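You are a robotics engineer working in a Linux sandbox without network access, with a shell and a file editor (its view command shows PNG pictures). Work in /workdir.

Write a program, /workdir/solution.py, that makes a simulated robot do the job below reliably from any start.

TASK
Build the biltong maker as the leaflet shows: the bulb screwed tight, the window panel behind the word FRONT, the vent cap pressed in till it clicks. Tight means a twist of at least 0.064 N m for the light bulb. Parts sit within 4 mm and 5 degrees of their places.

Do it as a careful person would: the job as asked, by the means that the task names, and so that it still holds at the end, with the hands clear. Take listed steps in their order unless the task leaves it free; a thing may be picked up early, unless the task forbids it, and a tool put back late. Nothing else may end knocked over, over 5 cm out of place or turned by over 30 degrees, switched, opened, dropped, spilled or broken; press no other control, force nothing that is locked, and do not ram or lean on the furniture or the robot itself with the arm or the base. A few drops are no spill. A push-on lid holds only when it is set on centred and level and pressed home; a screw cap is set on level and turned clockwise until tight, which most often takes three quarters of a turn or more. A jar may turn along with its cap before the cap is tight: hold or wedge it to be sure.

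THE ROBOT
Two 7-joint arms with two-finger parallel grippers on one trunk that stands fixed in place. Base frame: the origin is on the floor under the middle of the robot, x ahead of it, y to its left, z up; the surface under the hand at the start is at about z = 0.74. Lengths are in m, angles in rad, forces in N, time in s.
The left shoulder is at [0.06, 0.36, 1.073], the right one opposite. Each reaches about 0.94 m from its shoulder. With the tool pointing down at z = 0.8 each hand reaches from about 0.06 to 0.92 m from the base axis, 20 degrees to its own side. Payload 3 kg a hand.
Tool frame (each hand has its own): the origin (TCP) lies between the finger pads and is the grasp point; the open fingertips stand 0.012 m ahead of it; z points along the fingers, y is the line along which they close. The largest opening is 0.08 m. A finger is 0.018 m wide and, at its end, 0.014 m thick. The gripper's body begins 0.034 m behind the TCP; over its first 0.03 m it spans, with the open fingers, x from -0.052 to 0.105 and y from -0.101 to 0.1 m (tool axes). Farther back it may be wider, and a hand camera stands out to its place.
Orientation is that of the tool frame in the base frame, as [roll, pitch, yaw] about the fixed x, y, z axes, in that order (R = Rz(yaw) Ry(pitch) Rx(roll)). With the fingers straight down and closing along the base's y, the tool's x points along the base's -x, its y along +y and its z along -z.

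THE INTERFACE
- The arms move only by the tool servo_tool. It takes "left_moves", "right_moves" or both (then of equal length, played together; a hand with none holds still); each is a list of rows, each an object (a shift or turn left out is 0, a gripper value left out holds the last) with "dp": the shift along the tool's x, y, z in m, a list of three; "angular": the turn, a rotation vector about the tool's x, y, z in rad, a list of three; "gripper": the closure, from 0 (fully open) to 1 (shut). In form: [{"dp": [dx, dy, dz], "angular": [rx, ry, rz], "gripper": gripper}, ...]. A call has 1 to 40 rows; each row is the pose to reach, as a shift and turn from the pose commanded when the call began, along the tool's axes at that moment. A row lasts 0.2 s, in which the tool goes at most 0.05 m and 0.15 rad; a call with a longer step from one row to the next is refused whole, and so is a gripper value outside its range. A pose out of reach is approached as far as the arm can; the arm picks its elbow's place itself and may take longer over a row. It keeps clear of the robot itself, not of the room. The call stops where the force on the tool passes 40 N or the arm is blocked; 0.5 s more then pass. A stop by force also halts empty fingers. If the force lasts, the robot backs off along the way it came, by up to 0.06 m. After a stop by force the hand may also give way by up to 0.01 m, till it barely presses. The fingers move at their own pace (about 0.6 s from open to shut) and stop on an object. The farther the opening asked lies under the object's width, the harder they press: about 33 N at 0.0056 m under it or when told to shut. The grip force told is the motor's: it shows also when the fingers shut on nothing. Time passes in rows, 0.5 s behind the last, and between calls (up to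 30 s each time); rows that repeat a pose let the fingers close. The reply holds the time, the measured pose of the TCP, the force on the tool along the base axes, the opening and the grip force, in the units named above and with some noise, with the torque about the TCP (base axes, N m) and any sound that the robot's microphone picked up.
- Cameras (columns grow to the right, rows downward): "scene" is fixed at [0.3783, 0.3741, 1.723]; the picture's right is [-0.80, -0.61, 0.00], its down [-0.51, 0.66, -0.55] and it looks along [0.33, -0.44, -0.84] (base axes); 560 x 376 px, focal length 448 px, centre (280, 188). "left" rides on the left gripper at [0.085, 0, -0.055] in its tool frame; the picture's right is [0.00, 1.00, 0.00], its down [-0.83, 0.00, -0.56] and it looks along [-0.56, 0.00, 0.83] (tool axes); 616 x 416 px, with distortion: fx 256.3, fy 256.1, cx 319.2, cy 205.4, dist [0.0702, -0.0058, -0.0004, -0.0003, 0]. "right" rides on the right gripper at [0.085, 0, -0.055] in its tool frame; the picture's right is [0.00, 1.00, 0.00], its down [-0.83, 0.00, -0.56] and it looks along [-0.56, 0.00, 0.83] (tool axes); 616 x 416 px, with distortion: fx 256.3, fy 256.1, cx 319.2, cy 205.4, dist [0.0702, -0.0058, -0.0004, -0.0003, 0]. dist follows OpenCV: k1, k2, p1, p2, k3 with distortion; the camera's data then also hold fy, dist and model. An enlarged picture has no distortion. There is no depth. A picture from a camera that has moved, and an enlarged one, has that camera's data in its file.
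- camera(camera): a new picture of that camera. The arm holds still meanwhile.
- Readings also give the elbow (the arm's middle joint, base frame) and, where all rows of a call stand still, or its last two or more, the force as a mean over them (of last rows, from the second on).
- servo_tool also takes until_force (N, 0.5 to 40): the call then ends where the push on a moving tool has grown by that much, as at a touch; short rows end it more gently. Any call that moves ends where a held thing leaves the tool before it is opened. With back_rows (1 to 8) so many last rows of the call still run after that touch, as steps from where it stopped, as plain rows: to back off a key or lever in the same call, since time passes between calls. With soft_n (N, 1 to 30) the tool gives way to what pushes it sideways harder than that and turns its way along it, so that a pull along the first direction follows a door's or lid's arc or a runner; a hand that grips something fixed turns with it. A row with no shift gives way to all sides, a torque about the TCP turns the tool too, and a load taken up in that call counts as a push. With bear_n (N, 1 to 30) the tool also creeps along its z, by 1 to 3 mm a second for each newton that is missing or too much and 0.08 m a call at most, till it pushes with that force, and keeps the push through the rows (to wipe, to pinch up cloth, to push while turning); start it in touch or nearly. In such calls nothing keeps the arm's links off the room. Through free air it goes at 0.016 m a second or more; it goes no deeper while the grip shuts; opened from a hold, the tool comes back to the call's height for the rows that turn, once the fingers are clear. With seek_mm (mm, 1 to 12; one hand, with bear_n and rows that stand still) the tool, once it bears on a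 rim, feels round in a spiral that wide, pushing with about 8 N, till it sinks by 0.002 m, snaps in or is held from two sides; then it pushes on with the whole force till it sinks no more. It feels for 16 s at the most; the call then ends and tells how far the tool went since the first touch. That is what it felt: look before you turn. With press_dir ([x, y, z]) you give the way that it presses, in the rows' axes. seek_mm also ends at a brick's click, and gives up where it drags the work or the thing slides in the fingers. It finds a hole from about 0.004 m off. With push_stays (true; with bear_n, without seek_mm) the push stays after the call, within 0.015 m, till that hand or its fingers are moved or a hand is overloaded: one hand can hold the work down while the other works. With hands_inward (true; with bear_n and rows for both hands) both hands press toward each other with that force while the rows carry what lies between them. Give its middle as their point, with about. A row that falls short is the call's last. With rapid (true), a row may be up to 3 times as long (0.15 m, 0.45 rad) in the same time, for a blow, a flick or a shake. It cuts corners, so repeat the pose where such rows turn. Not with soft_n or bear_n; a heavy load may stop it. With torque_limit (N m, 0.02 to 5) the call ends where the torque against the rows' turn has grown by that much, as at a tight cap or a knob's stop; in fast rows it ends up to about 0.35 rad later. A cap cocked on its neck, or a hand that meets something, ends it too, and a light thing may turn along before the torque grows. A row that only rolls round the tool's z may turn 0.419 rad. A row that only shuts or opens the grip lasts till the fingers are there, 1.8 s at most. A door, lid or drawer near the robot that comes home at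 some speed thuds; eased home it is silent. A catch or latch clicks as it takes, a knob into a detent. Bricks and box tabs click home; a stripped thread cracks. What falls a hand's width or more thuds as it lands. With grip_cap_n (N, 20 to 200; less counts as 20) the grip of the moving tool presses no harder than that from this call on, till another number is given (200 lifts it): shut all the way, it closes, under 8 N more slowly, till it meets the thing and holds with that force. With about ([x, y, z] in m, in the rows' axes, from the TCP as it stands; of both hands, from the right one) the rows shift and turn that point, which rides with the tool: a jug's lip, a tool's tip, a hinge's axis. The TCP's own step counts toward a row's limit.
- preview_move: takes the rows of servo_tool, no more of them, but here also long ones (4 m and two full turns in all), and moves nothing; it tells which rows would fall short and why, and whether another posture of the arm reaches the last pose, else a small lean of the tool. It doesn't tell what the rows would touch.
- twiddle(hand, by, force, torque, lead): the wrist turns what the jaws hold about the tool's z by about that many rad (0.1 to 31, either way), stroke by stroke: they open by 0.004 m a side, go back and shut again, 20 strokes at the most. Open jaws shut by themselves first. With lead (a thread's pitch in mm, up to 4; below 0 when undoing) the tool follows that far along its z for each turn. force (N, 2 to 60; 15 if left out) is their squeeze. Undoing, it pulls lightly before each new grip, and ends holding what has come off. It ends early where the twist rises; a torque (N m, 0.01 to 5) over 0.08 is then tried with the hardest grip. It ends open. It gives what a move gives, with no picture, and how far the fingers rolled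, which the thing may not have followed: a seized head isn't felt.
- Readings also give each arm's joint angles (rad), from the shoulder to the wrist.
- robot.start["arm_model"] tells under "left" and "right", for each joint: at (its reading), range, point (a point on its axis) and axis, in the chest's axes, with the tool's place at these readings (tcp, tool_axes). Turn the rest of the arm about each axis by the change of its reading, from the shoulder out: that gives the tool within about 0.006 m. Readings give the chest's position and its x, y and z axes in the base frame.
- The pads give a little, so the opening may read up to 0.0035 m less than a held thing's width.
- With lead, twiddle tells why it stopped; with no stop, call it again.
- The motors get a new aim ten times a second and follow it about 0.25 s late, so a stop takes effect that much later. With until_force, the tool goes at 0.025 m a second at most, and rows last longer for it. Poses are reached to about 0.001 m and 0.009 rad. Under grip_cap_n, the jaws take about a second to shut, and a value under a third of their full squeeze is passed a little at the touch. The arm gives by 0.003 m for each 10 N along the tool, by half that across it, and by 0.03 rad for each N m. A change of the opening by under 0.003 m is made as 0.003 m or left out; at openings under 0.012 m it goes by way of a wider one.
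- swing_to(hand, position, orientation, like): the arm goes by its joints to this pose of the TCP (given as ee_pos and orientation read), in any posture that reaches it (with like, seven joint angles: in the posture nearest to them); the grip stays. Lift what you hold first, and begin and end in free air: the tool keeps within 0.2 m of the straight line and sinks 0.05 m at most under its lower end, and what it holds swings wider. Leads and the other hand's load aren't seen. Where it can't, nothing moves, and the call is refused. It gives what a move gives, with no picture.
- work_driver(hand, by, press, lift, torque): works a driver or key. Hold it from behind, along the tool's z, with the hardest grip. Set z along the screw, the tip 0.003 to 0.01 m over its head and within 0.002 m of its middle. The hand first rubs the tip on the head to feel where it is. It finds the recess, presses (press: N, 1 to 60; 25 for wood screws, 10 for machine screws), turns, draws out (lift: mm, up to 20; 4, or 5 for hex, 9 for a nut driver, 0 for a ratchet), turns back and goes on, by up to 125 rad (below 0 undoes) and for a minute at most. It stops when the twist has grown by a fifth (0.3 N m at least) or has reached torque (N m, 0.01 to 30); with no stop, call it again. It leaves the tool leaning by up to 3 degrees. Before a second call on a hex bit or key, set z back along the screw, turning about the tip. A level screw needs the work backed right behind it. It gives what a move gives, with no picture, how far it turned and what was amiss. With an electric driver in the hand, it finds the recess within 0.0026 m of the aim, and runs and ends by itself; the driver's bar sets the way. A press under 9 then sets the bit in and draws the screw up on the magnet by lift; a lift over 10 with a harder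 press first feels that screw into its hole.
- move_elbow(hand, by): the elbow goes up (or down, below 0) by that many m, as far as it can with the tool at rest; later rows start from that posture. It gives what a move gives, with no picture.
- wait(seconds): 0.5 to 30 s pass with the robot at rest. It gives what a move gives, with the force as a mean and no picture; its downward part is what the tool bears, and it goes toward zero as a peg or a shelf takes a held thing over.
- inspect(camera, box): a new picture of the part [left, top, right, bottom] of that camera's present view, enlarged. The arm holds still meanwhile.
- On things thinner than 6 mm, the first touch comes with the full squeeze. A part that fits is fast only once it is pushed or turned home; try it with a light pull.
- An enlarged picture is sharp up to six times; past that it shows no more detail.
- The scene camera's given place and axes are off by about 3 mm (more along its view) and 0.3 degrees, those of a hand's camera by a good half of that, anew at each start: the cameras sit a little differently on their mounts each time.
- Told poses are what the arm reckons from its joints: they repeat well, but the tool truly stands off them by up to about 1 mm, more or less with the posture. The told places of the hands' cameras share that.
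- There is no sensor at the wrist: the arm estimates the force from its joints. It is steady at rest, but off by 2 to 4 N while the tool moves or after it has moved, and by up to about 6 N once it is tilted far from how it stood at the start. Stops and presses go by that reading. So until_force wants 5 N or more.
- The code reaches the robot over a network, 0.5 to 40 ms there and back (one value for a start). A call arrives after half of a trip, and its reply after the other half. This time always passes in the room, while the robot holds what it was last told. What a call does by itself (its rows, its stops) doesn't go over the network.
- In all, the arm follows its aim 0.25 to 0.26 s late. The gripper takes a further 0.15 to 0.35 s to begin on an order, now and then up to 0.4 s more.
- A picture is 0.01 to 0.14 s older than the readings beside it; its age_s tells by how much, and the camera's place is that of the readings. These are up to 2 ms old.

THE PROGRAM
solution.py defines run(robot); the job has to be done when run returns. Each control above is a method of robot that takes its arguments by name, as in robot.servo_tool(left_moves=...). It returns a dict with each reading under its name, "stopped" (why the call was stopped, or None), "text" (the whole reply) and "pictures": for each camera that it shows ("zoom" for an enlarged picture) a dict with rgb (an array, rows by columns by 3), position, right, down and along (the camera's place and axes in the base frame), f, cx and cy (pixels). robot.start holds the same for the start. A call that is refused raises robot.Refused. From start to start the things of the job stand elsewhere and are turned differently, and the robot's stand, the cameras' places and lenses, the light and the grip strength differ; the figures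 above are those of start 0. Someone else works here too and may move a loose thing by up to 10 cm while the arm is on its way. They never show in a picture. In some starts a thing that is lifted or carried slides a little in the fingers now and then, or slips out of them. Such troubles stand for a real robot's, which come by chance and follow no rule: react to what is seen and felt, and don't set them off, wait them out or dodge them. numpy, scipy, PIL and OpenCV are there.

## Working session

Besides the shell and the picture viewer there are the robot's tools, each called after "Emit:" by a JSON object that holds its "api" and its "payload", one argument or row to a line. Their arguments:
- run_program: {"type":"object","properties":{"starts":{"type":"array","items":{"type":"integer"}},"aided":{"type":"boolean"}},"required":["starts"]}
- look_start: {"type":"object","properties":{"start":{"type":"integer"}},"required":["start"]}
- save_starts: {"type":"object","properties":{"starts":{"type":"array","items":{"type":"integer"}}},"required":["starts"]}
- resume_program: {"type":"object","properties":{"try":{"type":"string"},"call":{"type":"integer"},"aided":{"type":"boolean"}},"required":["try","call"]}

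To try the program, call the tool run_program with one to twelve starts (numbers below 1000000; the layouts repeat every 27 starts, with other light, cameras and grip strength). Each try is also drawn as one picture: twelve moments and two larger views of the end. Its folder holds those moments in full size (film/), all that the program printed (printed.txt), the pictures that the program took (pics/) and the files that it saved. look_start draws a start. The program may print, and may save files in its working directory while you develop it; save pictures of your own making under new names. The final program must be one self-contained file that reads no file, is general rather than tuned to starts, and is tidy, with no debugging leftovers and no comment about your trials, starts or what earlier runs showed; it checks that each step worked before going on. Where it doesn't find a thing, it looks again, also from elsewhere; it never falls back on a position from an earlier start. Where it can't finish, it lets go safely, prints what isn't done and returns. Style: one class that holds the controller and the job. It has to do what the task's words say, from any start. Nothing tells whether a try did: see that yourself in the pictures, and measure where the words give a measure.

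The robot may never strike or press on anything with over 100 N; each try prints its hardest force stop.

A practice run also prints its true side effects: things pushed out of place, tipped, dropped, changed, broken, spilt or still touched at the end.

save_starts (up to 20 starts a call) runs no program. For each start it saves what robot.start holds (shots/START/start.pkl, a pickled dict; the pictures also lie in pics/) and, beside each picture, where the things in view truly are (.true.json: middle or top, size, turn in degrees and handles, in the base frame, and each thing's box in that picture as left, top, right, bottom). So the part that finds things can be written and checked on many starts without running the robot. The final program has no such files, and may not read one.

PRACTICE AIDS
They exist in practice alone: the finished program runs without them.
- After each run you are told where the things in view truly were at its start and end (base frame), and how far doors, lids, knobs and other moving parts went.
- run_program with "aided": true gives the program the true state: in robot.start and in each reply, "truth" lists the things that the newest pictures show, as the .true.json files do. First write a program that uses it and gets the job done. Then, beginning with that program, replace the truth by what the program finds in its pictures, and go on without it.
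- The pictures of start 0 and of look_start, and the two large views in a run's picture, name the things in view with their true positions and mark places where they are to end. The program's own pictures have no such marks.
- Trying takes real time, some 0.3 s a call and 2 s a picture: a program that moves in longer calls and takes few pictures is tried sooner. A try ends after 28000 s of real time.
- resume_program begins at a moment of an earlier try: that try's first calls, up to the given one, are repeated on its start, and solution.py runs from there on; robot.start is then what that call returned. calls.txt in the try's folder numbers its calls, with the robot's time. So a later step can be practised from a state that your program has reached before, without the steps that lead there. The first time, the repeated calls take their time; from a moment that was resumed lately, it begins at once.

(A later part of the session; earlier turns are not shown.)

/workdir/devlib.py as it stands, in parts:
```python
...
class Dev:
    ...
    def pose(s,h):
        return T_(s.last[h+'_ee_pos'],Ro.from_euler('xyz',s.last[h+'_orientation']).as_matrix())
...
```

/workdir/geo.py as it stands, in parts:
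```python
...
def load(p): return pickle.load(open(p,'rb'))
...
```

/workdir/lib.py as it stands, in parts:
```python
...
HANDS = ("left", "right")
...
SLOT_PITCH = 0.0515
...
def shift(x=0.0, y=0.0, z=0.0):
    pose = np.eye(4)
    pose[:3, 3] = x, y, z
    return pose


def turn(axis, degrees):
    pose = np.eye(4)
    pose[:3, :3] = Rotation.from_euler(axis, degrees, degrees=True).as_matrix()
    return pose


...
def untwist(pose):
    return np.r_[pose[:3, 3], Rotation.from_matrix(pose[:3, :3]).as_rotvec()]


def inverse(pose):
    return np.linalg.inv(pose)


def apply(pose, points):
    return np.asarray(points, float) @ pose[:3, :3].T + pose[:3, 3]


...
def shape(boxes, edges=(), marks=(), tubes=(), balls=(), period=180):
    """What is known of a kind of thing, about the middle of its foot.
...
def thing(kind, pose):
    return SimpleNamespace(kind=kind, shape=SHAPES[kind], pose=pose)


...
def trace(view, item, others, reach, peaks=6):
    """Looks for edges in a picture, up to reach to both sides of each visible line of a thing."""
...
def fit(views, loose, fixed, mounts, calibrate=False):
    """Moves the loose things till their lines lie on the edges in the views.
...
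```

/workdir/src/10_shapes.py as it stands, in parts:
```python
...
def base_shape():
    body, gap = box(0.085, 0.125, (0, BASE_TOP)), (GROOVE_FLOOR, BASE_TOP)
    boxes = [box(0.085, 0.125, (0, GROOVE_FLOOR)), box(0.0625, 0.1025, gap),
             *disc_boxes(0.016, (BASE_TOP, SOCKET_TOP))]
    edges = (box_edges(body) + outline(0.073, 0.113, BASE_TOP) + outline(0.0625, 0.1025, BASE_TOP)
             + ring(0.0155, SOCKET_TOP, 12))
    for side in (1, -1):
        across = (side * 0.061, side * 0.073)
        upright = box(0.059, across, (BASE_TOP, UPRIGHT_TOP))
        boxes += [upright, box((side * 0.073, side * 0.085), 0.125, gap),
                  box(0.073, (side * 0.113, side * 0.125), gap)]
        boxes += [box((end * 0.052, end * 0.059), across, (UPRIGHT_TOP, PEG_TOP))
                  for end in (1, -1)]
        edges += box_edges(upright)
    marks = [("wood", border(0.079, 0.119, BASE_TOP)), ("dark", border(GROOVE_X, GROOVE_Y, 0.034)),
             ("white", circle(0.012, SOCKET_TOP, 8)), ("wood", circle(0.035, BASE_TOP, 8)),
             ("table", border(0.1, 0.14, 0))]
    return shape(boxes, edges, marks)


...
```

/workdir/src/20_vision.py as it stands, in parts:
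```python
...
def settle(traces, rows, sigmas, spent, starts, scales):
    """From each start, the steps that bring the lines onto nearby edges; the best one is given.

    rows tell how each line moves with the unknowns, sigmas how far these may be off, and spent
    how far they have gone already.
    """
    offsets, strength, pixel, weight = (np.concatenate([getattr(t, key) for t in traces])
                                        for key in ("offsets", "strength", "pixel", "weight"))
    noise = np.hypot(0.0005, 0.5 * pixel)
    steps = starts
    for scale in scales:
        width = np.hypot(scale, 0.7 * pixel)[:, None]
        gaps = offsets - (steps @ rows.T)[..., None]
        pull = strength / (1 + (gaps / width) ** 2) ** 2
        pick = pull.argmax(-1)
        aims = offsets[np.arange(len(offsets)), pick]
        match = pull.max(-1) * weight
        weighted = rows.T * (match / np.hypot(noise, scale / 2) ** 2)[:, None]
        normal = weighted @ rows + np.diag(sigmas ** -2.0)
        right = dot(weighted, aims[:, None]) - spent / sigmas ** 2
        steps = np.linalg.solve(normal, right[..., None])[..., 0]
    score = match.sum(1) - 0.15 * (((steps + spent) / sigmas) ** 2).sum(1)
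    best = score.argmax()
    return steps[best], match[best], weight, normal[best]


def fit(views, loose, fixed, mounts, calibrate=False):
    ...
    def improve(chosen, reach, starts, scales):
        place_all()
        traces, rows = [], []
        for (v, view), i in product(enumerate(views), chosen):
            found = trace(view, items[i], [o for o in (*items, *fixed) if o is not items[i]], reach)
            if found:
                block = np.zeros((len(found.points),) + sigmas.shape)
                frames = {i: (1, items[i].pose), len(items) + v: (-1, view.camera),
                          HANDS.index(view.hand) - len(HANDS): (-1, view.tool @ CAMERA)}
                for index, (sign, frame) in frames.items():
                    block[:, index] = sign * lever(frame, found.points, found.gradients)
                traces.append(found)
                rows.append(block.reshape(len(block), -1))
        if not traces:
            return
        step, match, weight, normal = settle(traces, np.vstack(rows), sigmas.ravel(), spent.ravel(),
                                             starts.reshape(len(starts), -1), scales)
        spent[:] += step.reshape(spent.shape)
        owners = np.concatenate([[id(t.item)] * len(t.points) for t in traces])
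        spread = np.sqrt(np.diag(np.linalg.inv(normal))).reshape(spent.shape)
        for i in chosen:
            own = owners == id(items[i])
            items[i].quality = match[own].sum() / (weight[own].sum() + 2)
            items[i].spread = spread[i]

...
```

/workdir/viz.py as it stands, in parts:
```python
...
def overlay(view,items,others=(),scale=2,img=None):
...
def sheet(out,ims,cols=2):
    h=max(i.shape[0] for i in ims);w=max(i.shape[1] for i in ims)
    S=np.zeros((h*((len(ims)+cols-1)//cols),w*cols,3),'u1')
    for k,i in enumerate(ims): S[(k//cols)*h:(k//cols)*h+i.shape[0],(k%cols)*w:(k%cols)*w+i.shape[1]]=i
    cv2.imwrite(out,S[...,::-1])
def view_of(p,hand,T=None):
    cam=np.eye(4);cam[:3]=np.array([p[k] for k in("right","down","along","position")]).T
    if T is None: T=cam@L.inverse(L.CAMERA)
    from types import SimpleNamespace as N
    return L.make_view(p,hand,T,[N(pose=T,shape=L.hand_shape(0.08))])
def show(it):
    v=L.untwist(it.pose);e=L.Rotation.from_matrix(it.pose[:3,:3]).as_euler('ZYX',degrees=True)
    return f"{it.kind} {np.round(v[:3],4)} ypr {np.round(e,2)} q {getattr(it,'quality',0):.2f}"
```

View /workdir/w/a.png

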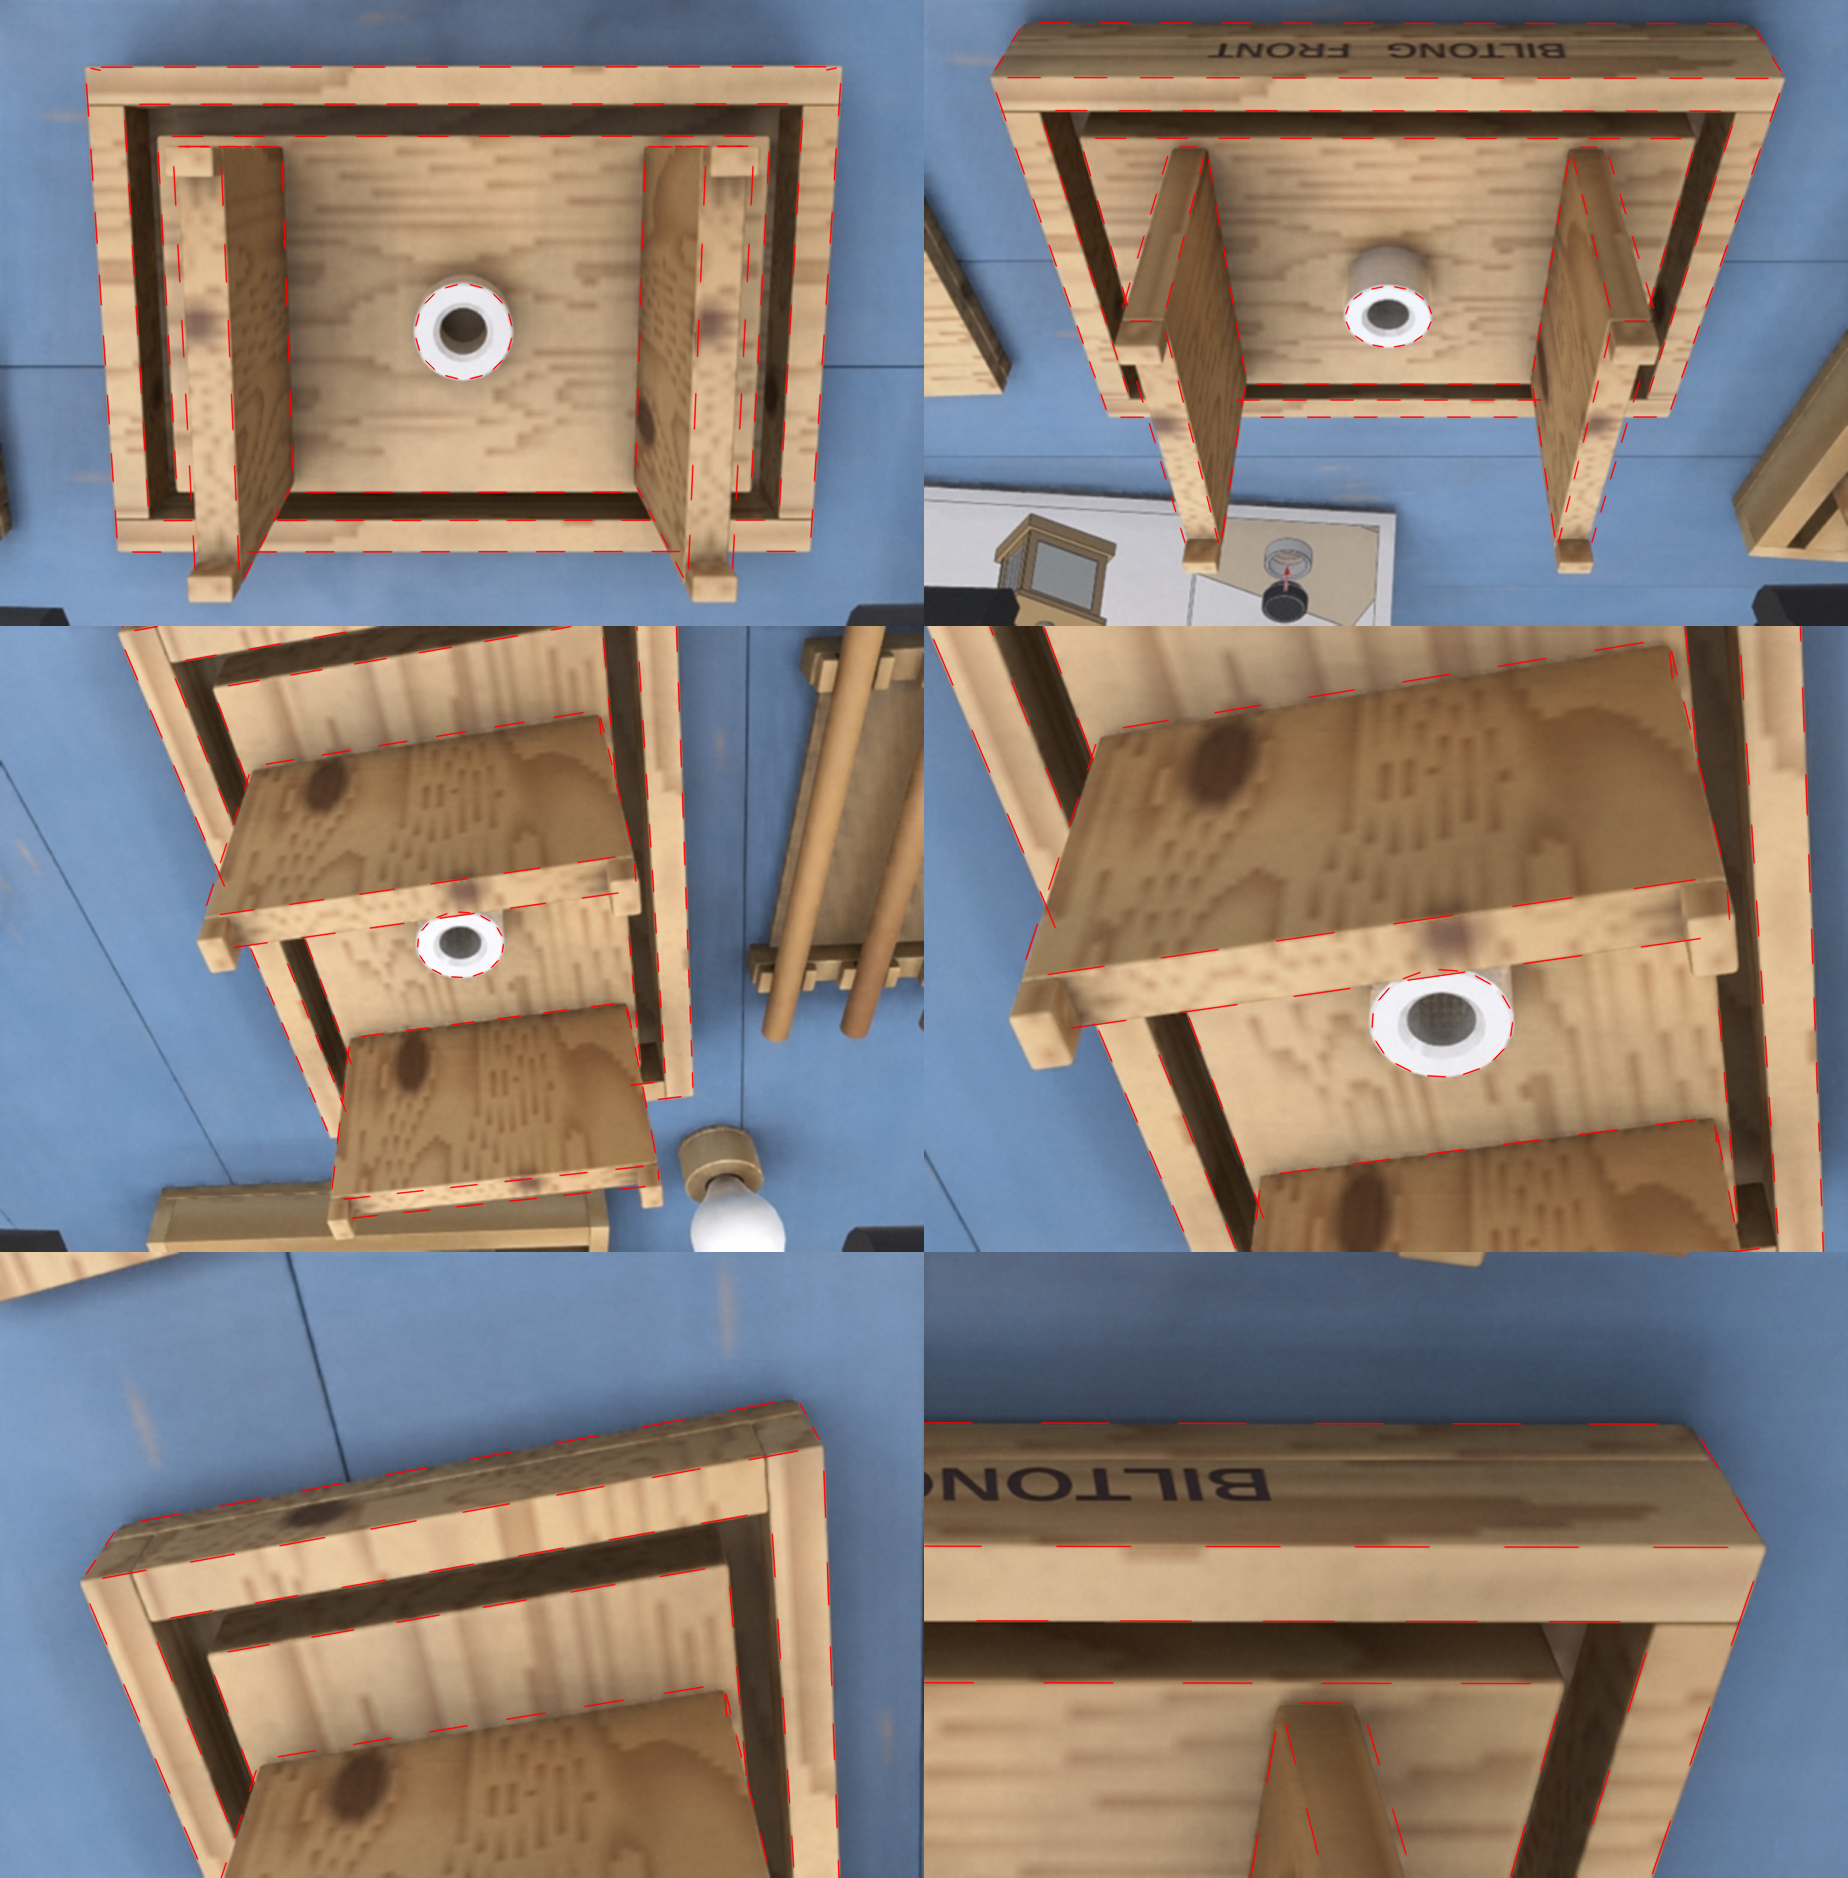

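```bash
cd /workdir && cat >> viz.py <<'E'
def residuals(views,item,others=(),reach=0.003):
    "per straight model edge: the shift (mm, item frame) that the pictures ask for"
    from collections import defaultdict
    G=defaultdict(list)
    for v in views:
        t=L.trace(v,item,others,reach)
        if t is None: continue
        P=L.apply(L.inverse(item.pose),t.points);g=t.gradients@item.pose[:3,:3]
        pcs=item.shape.pieces;mid=pcs.mean(1)
        for p,gg,o,s in zip(P,g,t.offsets,t.strength):
            if not len(mid): continue
            k=np.linalg.norm(mid-p,axis=1).argmin();d=pcs[k,1]-pcs[k,0]
            if np.linalg.norm(mid[k]-p)>1e-5 or (np.abs(d)>1e-7).sum()>1: continue
            ax=np.abs(d).argmax();key=('xyz'[ax],)+tuple(np.round(np.delete(p,ax),4).tolist())
            w=s/(1+(o/0.002)**2);j=w.argmax()
            if s[j]>0.35: G[key].append((np.delete(gg,ax),o[j]))
    for k in sorted(G):
        A=np.array([a for a,b in G[k]]);b=np.array([b for a,b in G[k]]);w=np.ones(len(b))
        if len(b)<4: continue
        for _ in range(6):
            x=np.linalg.solve((A.T*w)@A+0.05*np.eye(2),(A.T*w)@b);w=1/(1+((b-A@x)/0.0004)**2)
        ev=np.linalg.eigvalsh(A.T@A/len(A))
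        print(k,'n',len(b),'shift',np.round(x*1e3,2),'mean|g|',np.round(np.abs(A).mean(0),2),'cond %.2f'%ev[0])
E
cat > w/t2.py <<'E'
import sys;sys.path.insert(0,'/workdir')
import time
from viz import *
from lib import *
ld=lambda n:pickle.load(open(f'/workdir/runs/005_start0/{n}.pkl','rb'))
names=['base_top','base_front','base_side','base_side2','base_side3','base_f2','base_f3','base_up2','base_c0','base_c1','base_c2','base_c3']
views=[view_of(ld(n),'right') for n in names]
b=thing('base',shift(0.699,-0.124,.74)@turn('z',2));m={h:np.eye(4) for h in HANDS}
fit(views,[(b,(0.006,0.006,0.0005,0.05,0.05,2))],[],m,True);print(show(b))
residuals(views,b)
names=['hold_front','hold_g1','hold_f2','hold_l','hold_g2']
views=[view_of(ld(n),'left') for n in names]+[view_of(ld('hold_r'),'right')]
H=thing('holder',shift(0.79,0.19,.74)@turn('z',-6))
ps=[thing(k,H.pose@shift(0,SLOT_PITCH*(i-1.5),0.008)@turn('x',-2)) for i,k in enumerate(('gauze','window','gauze','back'))]
fit(views,[(H,(0.006,0.006,0.0005,0.05,0.05,2))],ps,m);print(show(H))
ps=[thing(k,H.pose@shift(0,SLOT_PITCH*(i-1.5),0.008)) for i,k in enumerate(('gauze','window','gauze','back'))]
fit(views,[(p,(0.003,0.001,0.0005,2,0.1,0.2)) for p in ps]+[(H,(0.002,0.002,0.0005,0.05,0.05,1))],[],m,True)
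for p in [H]+ps:
    print(show(p),np.round(untwist(inverse(H.pose)@p.pose),4));residuals(views,p,[o for o in [H]+ps if o is not p])
sheet('/workdir/w/a.png',[overlay(v,[H]+ps,scale=1.5) for v in views[:6]],2)
E
python3 w/t2.py
```

```text
base [ 0.6956 -0.1191  0.7403] ypr [ 0.2   0.   -0.01] q 0.51
('x', -0.125, -0.0) n 8 shift [0.07 0.02] mean|g| [1.04 0.31] cond 0.00
('x', -0.125, 0.036) n 33 shift [-0.26 -0.01] mean|g| [0.99 0.4 ] cond 0.10
('x', -0.113, 0.036) n 31 shift [0.13 0.09] mean|g| [0.98 0.38] cond 0.11
('x', -0.1025, 0.036) n 26 shift [-0.34 -0.26] mean|g| [0.98 0.36] cond 0.13
('x', -0.073, 0.036) n 18 shift [1.06 0.53] mean|g| [0.91 0.47] cond 0.00
('x', -0.073, 0.118) n 23 shift [ 0.6 -0.8] mean|g| [0.89 0.47] cond 0.22
('x', -0.061, 0.036) n 18 shift [0.44 0.19] mean|g| [0.99 0.21] cond 0.00
('x', -0.061, 0.118) n 25 shift [ 0.26 -0.48] mean|g| [0.92 0.39] cond 0.18
('x', 0.061, 0.036) n 34 shift [-0.73  0.79] mean|g| [0.89 0.39] cond 0.07
('x', 0.061, 0.118) n 29 shift [-1.01 -0.72] mean|g| [0.91 0.41] cond 0.07
('x', 0.073, 0.118) n 19 shift [-1.56 -0.08] mean|g| [0.9  0.46] cond 0.07
('x', 0.1025, 0.036) n 15 shift [-0.16  0.51] mean|g| [0.99 0.33] cond 0.00
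('x', 0.113, 0.036) n 26 shift [-0.29  0.34] mean|g| [0.98 0.38] cond 0.00
('x', 0.125, 0.036) n 30 shift [0.   0.57] mean|g| [0.96 0.43] cond 0.01
('y', -0.085, -0.0) n 22 shift [0.11 0.06] mean|g| [0.93 0.48] cond 0.00
('y', -0.085, 0.036) n 67 shift [-0.21 -0.1 ] mean|g| [0.98 0.25] cond 0.09
('y', -0.073, 0.036) n 63 shift [ 0.32 -0.05] mean|g| [0.97 0.23] cond 0.09
('y', -0.0625, 0.036) n 50 shift [-0.21 -0.56] mean|g| [0.95 0.23] cond 0.09
('y', -0.059, 0.036) n 10 shift [0.05 0.49] mean|g| [0.94 0.24] cond 0.09
('y', -0.059, 0.118) n 8 shift [-0.13  0.1 ] mean|g| [0.9  0.28] cond 0.15
('y', 0.0625, 0.036) n 28 shift [ 0.15 -0.12] mean|g| [0.85 0.49] cond 0.06
('y', 0.073, 0.036) n 31 shift [-0.07 -0.46] mean|g| [0.87 0.48] cond 0.05
('y', 0.085, 0.036) n 46 shift [ 0.14 -0.  ] mean|g| [0.85 0.51] cond 0.05
('z', -0.085, -0.125) n 6 shift [ 0.36 -0.31] mean|g| [0.81 0.72] cond 0.05
('z', -0.085, 0.125) n 4 shift [ 0.   -0.01] mean|g| [0.72 0.86] cond 0.00
('z', -0.059, -0.073) n 24 shift [0.03 0.82] mean|g| [0.88 0.26] cond 0.17
('z', -0.059, -0.061) n 13 shift [0.11 0.17] mean|g| [0.76 0.38] cond 0.32
('z', -0.059, 0.061) n 19 shift [ 0.03 -0.58] mean|g| [0.84 0.28] cond 0.24
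('z', -0.059, 0.073) n 14 shift [ 0.08 -1.09] mean|g| [0.75 0.41] cond 0.32
('z', 0.059, -0.073) n 10 shift [-0.29  0.19] mean|g| [0.87 0.57] cond 0.00
('z', 0.059, -0.061) n 12 shift [-0.24  0.35] mean|g| [0.38 0.92] cond 0.02
('z', 0.059, 0.061) n 21 shift [ 0.28 -0.62] mean|g| [0.48 0.79] cond 0.14
holder [0.7868 0.1874 0.7397] ypr [-6.79 -0.02 -0.  ] q 0.46
holder [0.7878 0.1873 0.7396] ypr [-6.77 -0.02  0.  ] q 0.54 [ 0.  0.  0. -0.  0.  0.]
('x', -0.1, -0.0) n 11 shift [0.62 0.45] mean|g| [0.83 0.61] cond 0.00
('x', -0.1, 0.036) n 21 shift [ 0.19 -0.2 ] mean|g| [0.86 0.51] cond 0.24
('x', -0.0825, 0.036) n 14 shift [-0.61  0.34] mean|g| [0.81 0.58] cond 0.14
('x', -0.072, 0.036) n 18 shift [-0.35 -0.24] mean|g| [0.93 0.33] cond 0.14
('x', -0.0205, 0.036) n 15 shift [-0.09 -0.01] mean|g| [1.   0.09] cond 0.00
('x', 0.0205, 0.036) n 15 shift [-0.11  0.  ] mean|g| [1.   0.03] cond 0.00
('x', 0.031, 0.036) n 5 shift [0.17 0.01] mean|g| [1.   0.06] cond 0.00
('x', 0.072, 0.036) n 16 shift [0.15 0.04] mean|g| [0.99 0.17] cond 0.00
('x', 0.0825, 0.036) n 5 shift [ 0.95 -0.17] mean|g| [1.04 0.18] cond 0.00
('x', 0.1, -0.0) n 4 shift [-0.03  0.  ] mean|g| [1.06 0.12] cond 0.00
('x', 0.1, 0.036) n 10 shift [-0.12 -0.36] mean|g| [1.02 0.19] cond 0.04
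('y', -0.123, 0.0) n 19 shift [-0.07  0.74] mean|g| [1.01 0.31] cond 0.04
('y', -0.123, 0.036) n 20 shift [-0.05 -0.23] mean|g| [1.  0.3] cond 0.04
('y', -0.113, 0.036) n 9 shift [ 0.06 -0.48] mean|g| [0.99 0.32] cond 0.04
('y', 0.123, 0.036) n 7 shift [ 0.89 -0.24] mean|g| [0.73 0.68] cond 0.01
('z', -0.123, -0.1) n 4 shift [-0.06  0.34] mean|g| [0.96 0.35] cond 0.20
('z', -0.123, 0.1) n 4 shift [-0.28 -0.54] mean|g| [0.74 0.53] cond 0.28
gauze [0.7782 0.1112 0.7476] ypr [-6.72 -0.03  0.42] q 0.23 [-0.0005 -0.0768  0.008   0.0073 -0.0002  0.001 ]
('x', -0.0045, 0.235) n 7 shift [ 0.5  -0.51] mean|g| [0.55 0.87] cond 0.30
('x', 0.0045, 0.223) n 9 shift [2.94 2.51] mean|g| [0.71 0.74] cond 0.05
('x', 0.0045, 0.235) n 19 shift [-0.39 -0.08] mean|g| [0.63 0.79] cond 0.30
('x', 0.0155, 0.203) n 4 shift [-1.1   0.46] mean|g| [0.95 0.4 ] cond 0.00
('x', 0.0155, 0.223) n 10 shift [-0.62  0.49] mean|g| [0.75 0.68] cond 0.06
('z', -0.062, -0.0045) n 19 shift [-0.1   1.31] mean|g| [0.67 0.64] cond 0.49
('z', -0.062, 0.0045) n 23 shift [0.38 0.41] mean|g| [0.63 0.67] cond 0.47
('z', -0.052, 0.0045) n 4 shift [ 0.68 -1.98] mean|g| [0.64 0.71] cond 0.17
('z', 0.052, 0.0155) n 4 shift [-0.6   0.87] mean|g| [0.46 0.85] cond 0.09
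('z', 0.062, -0.0045) n 9 shift [-0.37  0.29] mean|g| [0.79 0.62] cond -0.00
('z', 0.062, 0.0045) n 8 shift [-0.21  0.71] mean|g| [0.29 0.95] cond 0.03
window [0.7846 0.1618 0.7477] ypr [-6.71  0.01  0.34] q 0.26 [-0.0002 -0.0258  0.0082  0.0059  0.0006  0.0011]
('x', -0.0045, 0.235) n 23 shift [1.45 0.25] mean|g| [0.61 0.79] cond 0.28
('x', 0.0045, 0.235) n 39 shift [-0.49 -0.1 ] mean|g| [0.71 0.63] cond 0.33
('z', -0.1115, -0.0045) n 21 shift [-0.24  0.23] mean|g| [0.81 0.43] cond 0.30
('z', -0.1115, 0.0045) n 30 shift [ 0.04 -0.14] mean|g| [0.66 0.55] cond 0.42
('z', 0.1115, -0.0045) n 7 shift [-1.6  1.3] mean|g| [0.79 0.64] cond 0.00
('z', 0.1115, 0.0045) n 17 shift [-0.6  -0.04] mean|g| [0.16 0.97] cond 0.03
gauze [0.7899 0.2128 0.7477] ypr [-6.82 -0.02  0.12] q 0.28 [-0.0009  0.0256  0.0081  0.0021  0.0001 -0.0008]
('x', -0.0045, 0.0) n 10 shift [0.02 0.  ] mean|g| [1.   0.03] cond 0.00
('x', -0.0045, 0.235) n 14 shift [0.98 0.58] mean|g| [0.72 0.6 ] cond 0.31
('x', 0.0045, 0.223) n 8 shift [ 0.05 -0.02] mean|g| [0.81 0.59] cond 0.00
('x', 0.0045, 0.235) n 26 shift [-0.93 -1.18] mean|g| [0.82 0.46] cond 0.26
('x', 0.0155, 0.203) n 9 shift [ 0.32 -0.21] mean|g| [0.86 0.51] cond 0.00
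('x', 0.0155, 0.223) n 16 shift [-1.28 -0.83] mean|g| [0.91 0.37] cond 0.14
('y', -0.042, 0.223) n 4 shift [ 2.49 -1.32] mean|g| [0.66 0.73] cond 0.05
('y', 0.042, 0.223) n 4 shift [ 1.17 -0.15] mean|g| [0.53 0.87] cond 0.02
('y', 0.052, 0.223) n 4 shift [-0.06 -0.07] mean|g| [0.52 0.89] cond 0.02
('z', -0.062, -0.0045) n 22 shift [0.09 0.06] mean|g| [0.25 0.89] cond 0.17
('z', -0.062, 0.0045) n 22 shift [-0.2   0.03] mean|g| [0.28 0.88] cond 0.19
('z', -0.052, 0.0045) n 8 shift [-1.07 -0.3 ] mean|g| [0.41 0.83] cond 0.20
('z', -0.052, 0.0155) n 8 shift [-0.21 -0.04] mean|g| [0.41 0.85] cond 0.19
('z', -0.028, 0.0155) n 4 shift [ 0.44 -0.44] mean|g| [0.37 0.88] cond 0.15
('z', 0.062, -0.0045) n 4 shift [ 0.02 -0.95] mean|g| [0.03 1.  ] cond 0.00
back [0.796  0.2644 0.7478] ypr [-6.81 -0.01  0.28] q 0.21 [-0.001   0.0775  0.0082  0.0049  0.0002 -0.0006]
('x', -0.0045, 0.235) n 17 shift [0.32 2.78] mean|g| [0.83 0.52] cond 0.17
('x', 0.0045, 0.235) n 29 shift [-0.03 -0.05] mean|g| [0.93 0.42] cond 0.18
('z', -0.1115, -0.0045) n 12 shift [-0.1  0.5] mean|g| [0.92 0.26] cond 0.14
('z', -0.1115, 0.0045) n 21 shift [0.98 1.84] mean|g| [0.66 0.59] cond 0.34
('z', 0.1115, -0.0045) n 9 shift [ 0.29 -2.04] mean|g| [0.14 1.  ] cond 0.00
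('z', 0.1115, 0.0045) n 8 shift [0.67 2.76] mean|g| [0.25 1.02] cond 0.00
```

View /workdir/w/a.png

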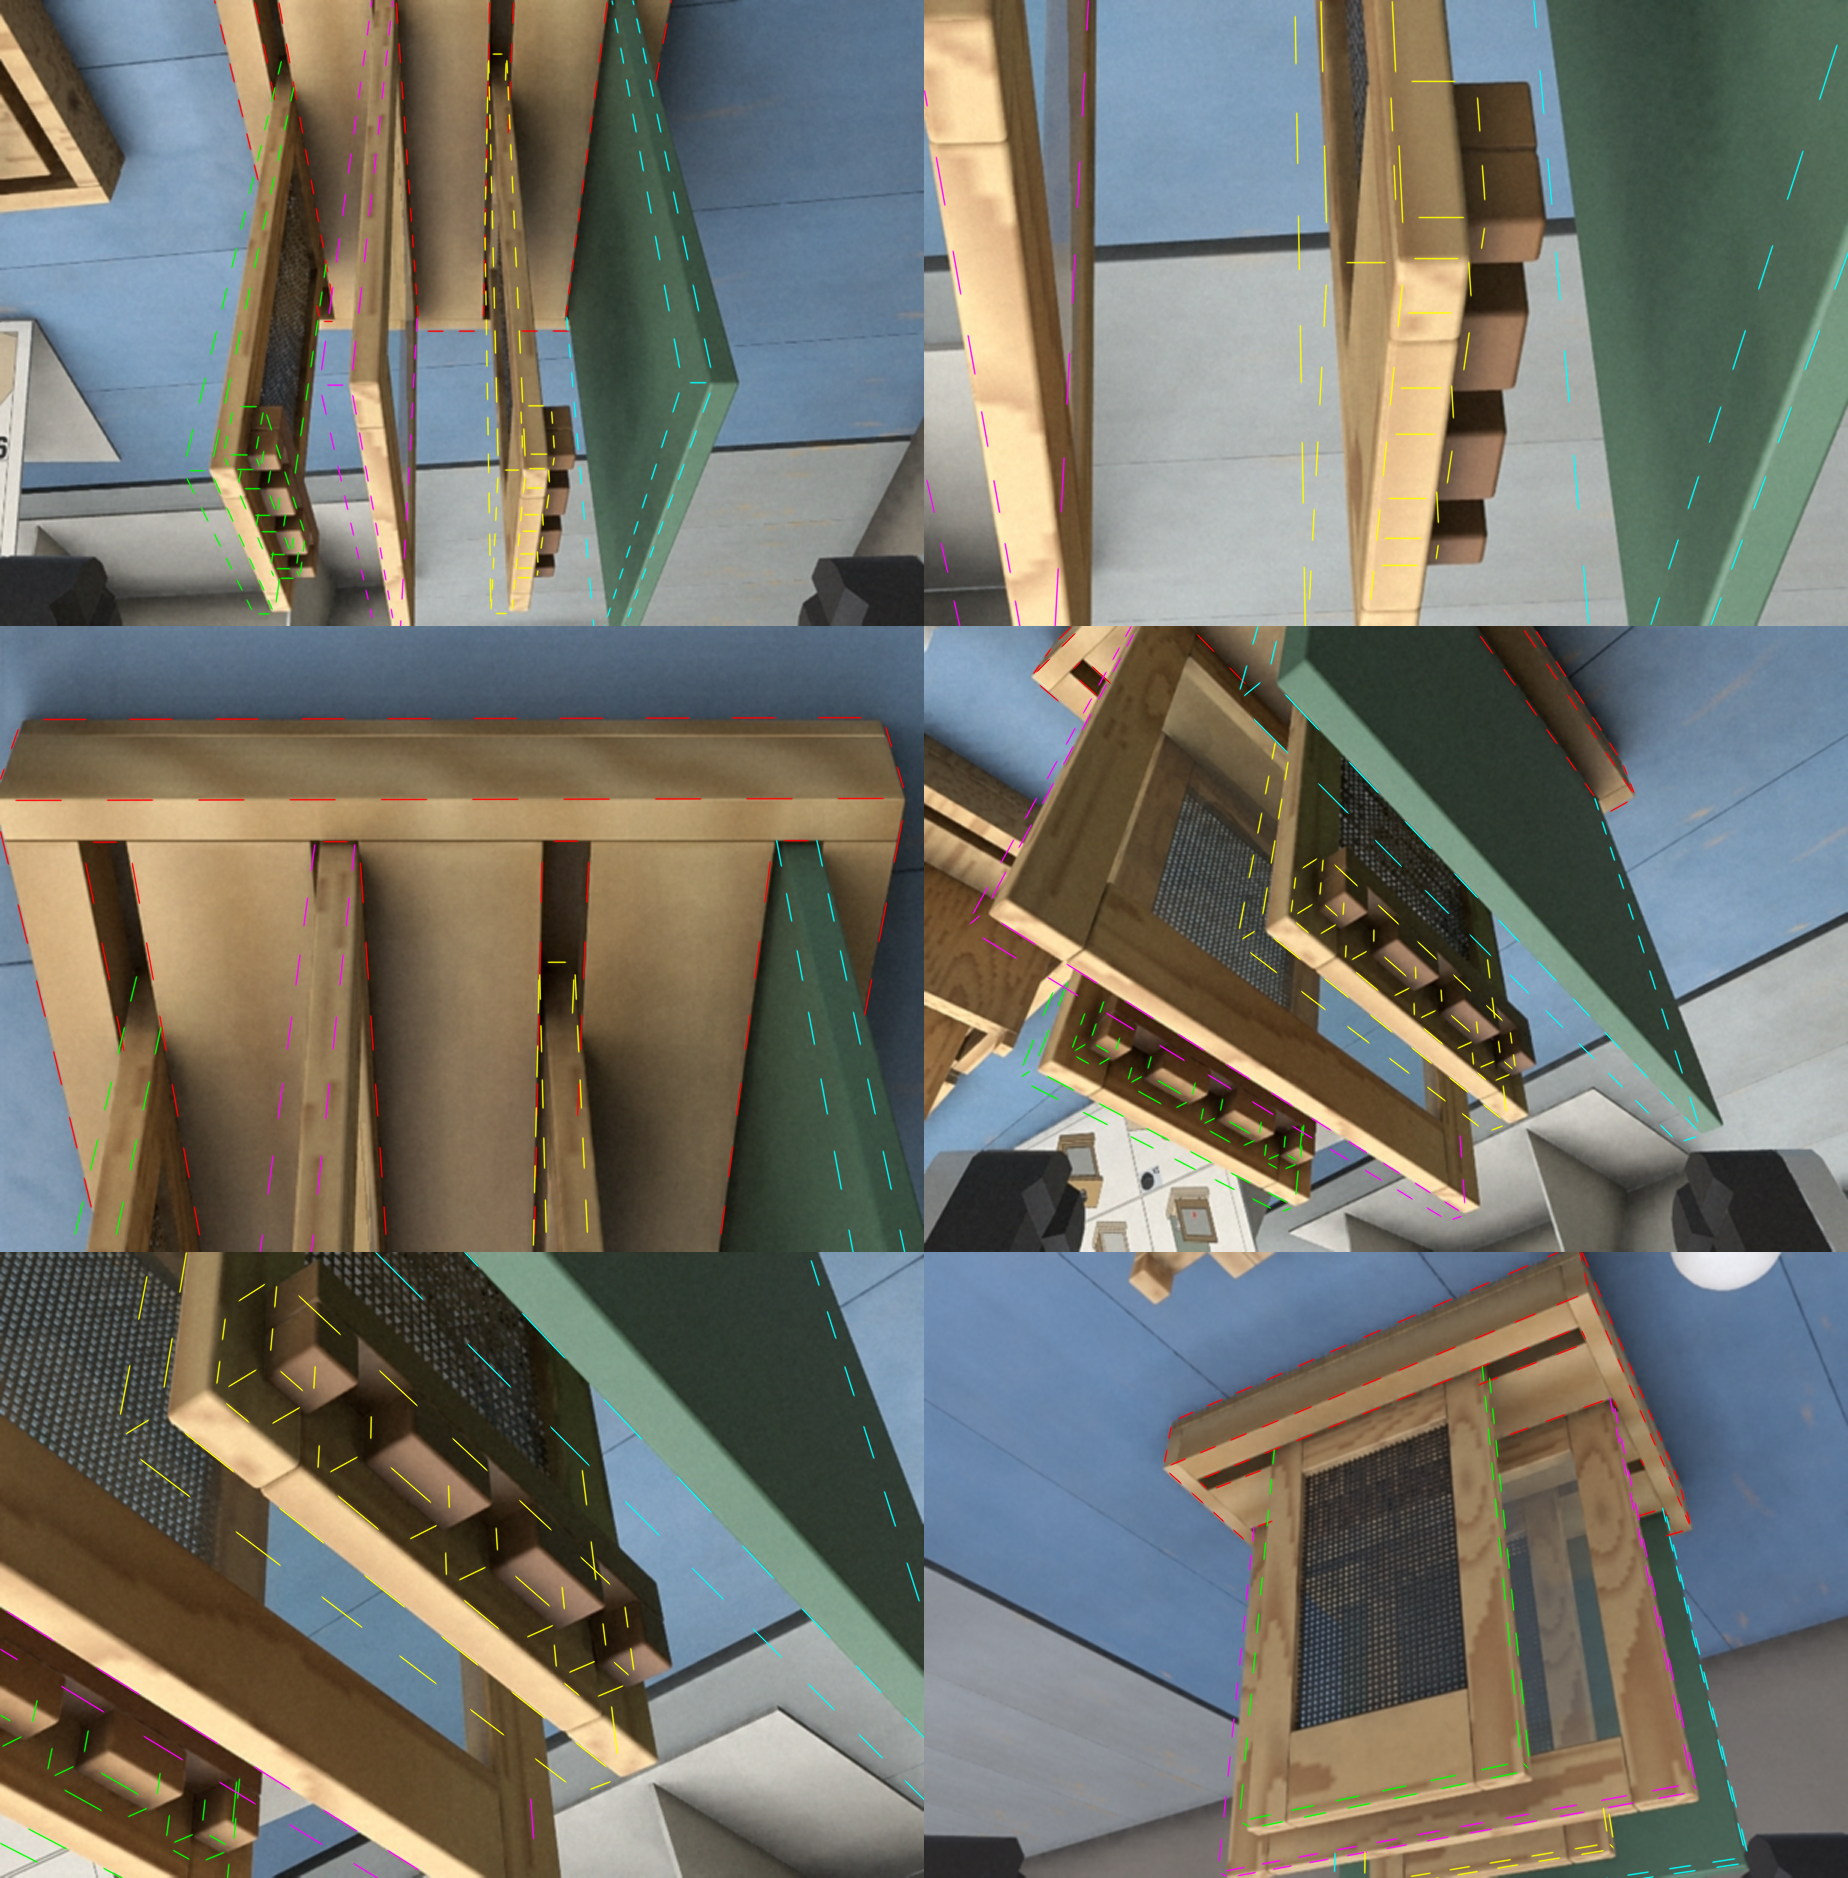

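```bash
cd /workdir && sed -i 's/across = (side \* 0.061, side \* 0.073)/across = (side * 0.0603, side * 0.0721)/' src/10_shapes.py && cat src/[0-8]*.py > lib.py && cat > w/t3.py <<'E'
import sys;sys.path.insert(0,'/workdir')
import time
from viz import *
from lib import *
import lib
ld=lambda n:pickle.load(open(f'/workdir/runs/005_start0/{n}.pkl','rb'))
m={h:np.eye(4) for h in HANDS}
names=['hold_front','hold_g1','hold_f2','hold_l','hold_g2']
views=[view_of(ld(n),'left') for n in names]+[view_of(ld('hold_r'),'right')]
H=thing('holder',shift(0.7878,0.1873,.74)@turn('z',-6.8))
old=lib.settle
def spy(traces,rows,sig,spent,starts,scales):
    r=old(traces,rows,sig,spent,starts,scales)
    if len(starts)>1:
        print(traces[0].item.kind,len(rows),'best',np.round(r[0][np.abs(starts).sum(0)>0]*1e3,1),r[1].sum())
        s=np.zeros((1,len(sig)));k=np.nonzero(np.abs(starts).sum(0))[0];s[0,k[3]]=-0.035
        q=old(traces,rows,sig,spent,s,scales);print('   from true',np.round(q[0][k]*1e3,1),q[1].sum())
    return r
lib.settle=spy
ps=[thing(k,H.pose@shift(0,SLOT_PITCH*(i-1.5),0.008)) for i,k in enumerate(('gauze','window','gauze','back'))]
fit(views,[(p,(0.003,0.001,0.0005,2,0.1,0.2)) for p in ps],[H],m,True)
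for p in ps: print(show(p))
E
python3 w/t3.py
```

```text
gauze 187 best [  0.5  -0.3  -0.1 -30.3  -0.1  -1.5] 88.26131799104115
   from true [  0.3  -0.6  -0.2 -29.7  -0.1  -1.9] 86.2892231743835
window 170 best [  0.6   0.3  -0.1 -25.9   0.3  -1.5] 113.45072273673111
   from true [  0.7   0.4  -0.1 -26.    0.4  -1.4] 113.37557841863483
gauze 245 best [  1.3   0.5  -0.1 -31.5   0.2  -1. ] 128.3689447894384
   from true [  1.1   0.3  -0.1 -31.3   0.6  -1.2] 126.35834606397742
back 145 best [  1.4   0.4  -0.2 -29.9   0.3  -2.1] 83.87745071488723
   from true [  1.    0.4  -0.1 -30.1   0.2  -1.7] 83.3072636317894
gauze [0.7795 0.1105 0.7477] ypr [-6.82 -0.02 -0.19] q 0.23
window [0.7849 0.1621 0.7481] ypr [-6.86 -0.   -0.05] q 0.22
gauze [0.7909 0.2127 0.7485] ypr [-6.89  0.02  0.03] q 0.24
back [0.7978 0.2644 0.7475] ypr [-6.82 -0.   -1.7 ] q 0.55
```

```bash
cd /workdir && python3 - <<'E'
p='/workdir/src/20_vision.py';s=open(p).read()
s=s.replace('''        spent[:] += step.reshape(spent.shape)
''','''        moved = [*chosen, *range(len(items), len(spent))]
        spent[moved] += step.reshape(spent.shape)[moved]
''')
s=s.replace('''    score = match.sum(1) - 0.15 * (((steps + spent) / sigmas) ** 2).sum(1)''','''    score = match.sum(1) - 0.15 * (((steps + spent) / sigmas) ** 2).sum(1)''')
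open(p,'w').write(s)
E
cat src/[0-8]*.py > lib.py; python3 w/t2.py | tail -n +33
```

```text
('z', 0.059, 0.0603) n 21 shift [0.15 0.17] mean|g| [0.48 0.8 ] cond 0.14
holder [0.7872 0.1873 0.7395] ypr [-6.81 -0.02  0.  ] q 0.48
holder [0.788  0.1876 0.7393] ypr [-6.74 -0.03  0.01] q 0.54 [ 0.  0.  0.  0.  0. -0.]
('x', -0.1, 0.0) n 11 shift [0.51 0.37] mean|g| [0.83 0.61] cond 0.00
('x', -0.1, 0.036) n 23 shift [-0.08 -0.06] mean|g| [0.87 0.49] cond 0.24
('x', -0.0825, 0.036) n 14 shift [-0.87  0.25] mean|g| [0.81 0.57] cond 0.13
('x', -0.072, 0.036) n 20 shift [-0.59 -0.31] mean|g| [0.94 0.32] cond 0.12
('x', -0.0205, 0.036) n 18 shift [-0.12 -0.51] mean|g| [0.99 0.12] cond 0.01
('x', 0.0205, 0.036) n 16 shift [-0.01  0.01] mean|g| [1.   0.03] cond 0.00
('x', 0.072, 0.036) n 16 shift [0.48 0.09] mean|g| [0.99 0.17] cond 0.00
('x', 0.0825, 0.036) n 5 shift [ 0.9  -0.16] mean|g| [1.04 0.18] cond -0.00
('x', 0.1, 0.0) n 4 shift [ 0.01 -0.  ] mean|g| [1.06 0.12] cond 0.00
('x', 0.1, 0.036) n 8 shift [0.03 0.15] mean|g| [1.03 0.18] cond 0.03
('y', -0.123, 0.0) n 19 shift [0.05 0.5 ] mean|g| [1.01 0.32] cond 0.04
('y', -0.123, 0.036) n 20 shift [-0.06 -0.27] mean|g| [1.   0.31] cond 0.04
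('y', -0.113, 0.036) n 9 shift [ 0.06 -0.47] mean|g| [0.99 0.33] cond 0.04
('y', 0.123, 0.036) n 8 shift [0.18 0.  ] mean|g| [0.71 0.7 ] cond 0.01
('z', -0.123, -0.1) n 4 shift [0.16 0.15] mean|g| [0.96 0.35] cond 0.20
('z', -0.123, 0.1) n 4 shift [ 0.06 -0.13] mean|g| [0.74 0.53] cond 0.28
gauze [0.7792 0.11   0.7479] ypr [-6.88  0.01 -1.66] q 0.47 [ 0.0003 -0.078   0.0086 -0.0292  0.0006 -0.0024]
('x', -0.0045, 0.235) n 19 shift [ 0.24 -0.56] mean|g| [0.64 0.78] cond 0.30
('x', 0.0045, 0.223) n 10 shift [0.71 0.77] mean|g| [0.77 0.66] cond 0.06
('x', 0.0045, 0.235) n 19 shift [ 0.29 -0.03] mean|g| [0.65 0.76] cond 0.32
('x', 0.0155, 0.203) n 5 shift [-0.01  0.  ] mean|g| [0.97 0.33] cond -0.00
('x', 0.0155, 0.223) n 10 shift [-0.35  0.22] mean|g| [0.79 0.62] cond 0.07
('z', -0.062, -0.0045) n 26 shift [-0.05  0.28] mean|g| [0.58 0.72] cond 0.40
('z', -0.062, 0.0045) n 24 shift [-0.07 -0.51] mean|g| [0.59 0.69] cond 0.45
('z', -0.052, 0.0045) n 4 shift [ 0.34 -0.19] mean|g| [0.6  0.73] cond 0.18
('z', 0.052, 0.0155) n 4 shift [-0.5   0.03] mean|g| [0.42 0.87] cond 0.09
('z', 0.062, -0.0045) n 8 shift [-0.21  0.16] mean|g| [0.8  0.61] cond 0.00
('z', 0.062, 0.0045) n 8 shift [ 0.06 -0.38] mean|g| [0.25 0.96] cond 0.03
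window [0.7851 0.1613 0.7474] ypr [-6.8   0.02 -1.64] q 0.61 [ 0.0002 -0.0264  0.0081 -0.0288  0.0008 -0.001 ]
('x', -0.0045, 0.235) n 39 shift [ 0.17 -0.04] mean|g| [0.71 0.62] cond 0.33
('x', 0.0045, 0.235) n 42 shift [0.05 0.33] mean|g| [0.74 0.56] cond 0.31
('z', -0.1115, -0.0045) n 32 shift [-0.83  0.49] mean|g| [0.62 0.59] cond 0.43
('z', -0.1115, 0.0045) n 32 shift [ 0.04 -0.16] mean|g| [0.6  0.58] cond 0.46
('z', 0.1115, -0.0045) n 8 shift [-0.55  0.43] mean|g| [0.79 0.63] cond -0.00
('z', 0.1115, 0.0045) n 18 shift [-0.21 -0.06] mean|g| [0.12 0.98] cond 0.03
gauze [0.7916 0.213  0.7475] ypr [-6.79  0.03 -1.79] q 0.55 [ 0.0005  0.0257  0.0081 -0.0314  0.001  -0.0009]
('x', -0.0045, 0.0) n 10 shift [0.08 0.01] mean|g| [1.   0.06] cond 0.00
('x', -0.0045, 0.235) n 26 shift [ 0.11 -0.48] mean|g| [0.82 0.46] cond 0.26
('x', 0.0045, 0.223) n 8 shift [ 0.16 -0.12] mean|g| [0.85 0.53] cond 0.00
('x', 0.0045, 0.235) n 25 shift [-0.13 -0.32] mean|g| [0.85 0.45] cond 0.24
('x', 0.0155, 0.203) n 10 shift [-0.06  0.02] mean|g| [0.89 0.45] cond 0.00
('x', 0.0155, 0.223) n 16 shift [-0.05  0.86] mean|g| [0.92 0.38] cond 0.15
('y', -0.062, 0.235) n 5 shift [-0.29 -0.36] mean|g| [0.69 0.7 ] cond 0.05
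('y', -0.052, 0.203) n 4 shift [-0.41  0.73] mean|g| [0.71 0.67] cond 0.05
('y', -0.052, 0.223) n 4 shift [0.02 0.69] mean|g| [0.68 0.71] cond 0.05
('z', -0.062, -0.0045) n 23 shift [ 0.01 -0.  ] mean|g| [0.3  0.89] cond 0.17
('z', -0.062, 0.0045) n 23 shift [-0.16 -0.13] mean|g| [0.32 0.88] cond 0.19
('z', -0.052, 0.0045) n 4 shift [0.14 0.14] mean|g| [0.7  0.72] cond 0.00
('z', -0.052, 0.0155) n 8 shift [-0.05 -0.03] mean|g| [0.41 0.87] cond 0.18
('z', -0.028, 0.0155) n 4 shift [-0.07 -0.1 ] mean|g| [0.36 0.91] cond 0.14
('z', 0.052, 0.0155) n 4 shift [-0.06 -0.13] mean|g| [0.41 0.93] cond 0.00
('z', 0.062, -0.0045) n 15 shift [-0.01  0.22] mean|g| [0.06 1.  ] cond 0.00
('z', 0.062, 0.0045) n 6 shift [-0.13 -0.27] mean|g| [0.43 0.92] cond 0.00
back [0.7974 0.2646 0.7474] ypr [-6.72  0.01 -1.7 ] q 0.54 [ 0.0003  0.0776  0.008  -0.0299  0.0006  0.0004]
('x', -0.0045, 0.235) n 29 shift [ 0.3  -0.55] mean|g| [0.93 0.42] cond 0.18
('x', 0.0045, 0.235) n 27 shift [-0.09 -0.05] mean|g| [0.94 0.41] cond 0.17
('z', -0.1115, -0.0045) n 24 shift [-0.77  0.85] mean|g| [0.59 0.67] cond 0.29
('z', -0.1115, 0.0045) n 23 shift [ 0.07 -0.1 ] mean|g| [0.64 0.63] cond 0.27
('z', 0.1115, -0.0045) n 14 shift [-0.02  0.14] mean|g| [0.17 0.99] cond 0.00
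('z', 0.1115, 0.0045) n 12 shift [-0.   -0.01] mean|g| [0.2  1.03] cond 0.00
```

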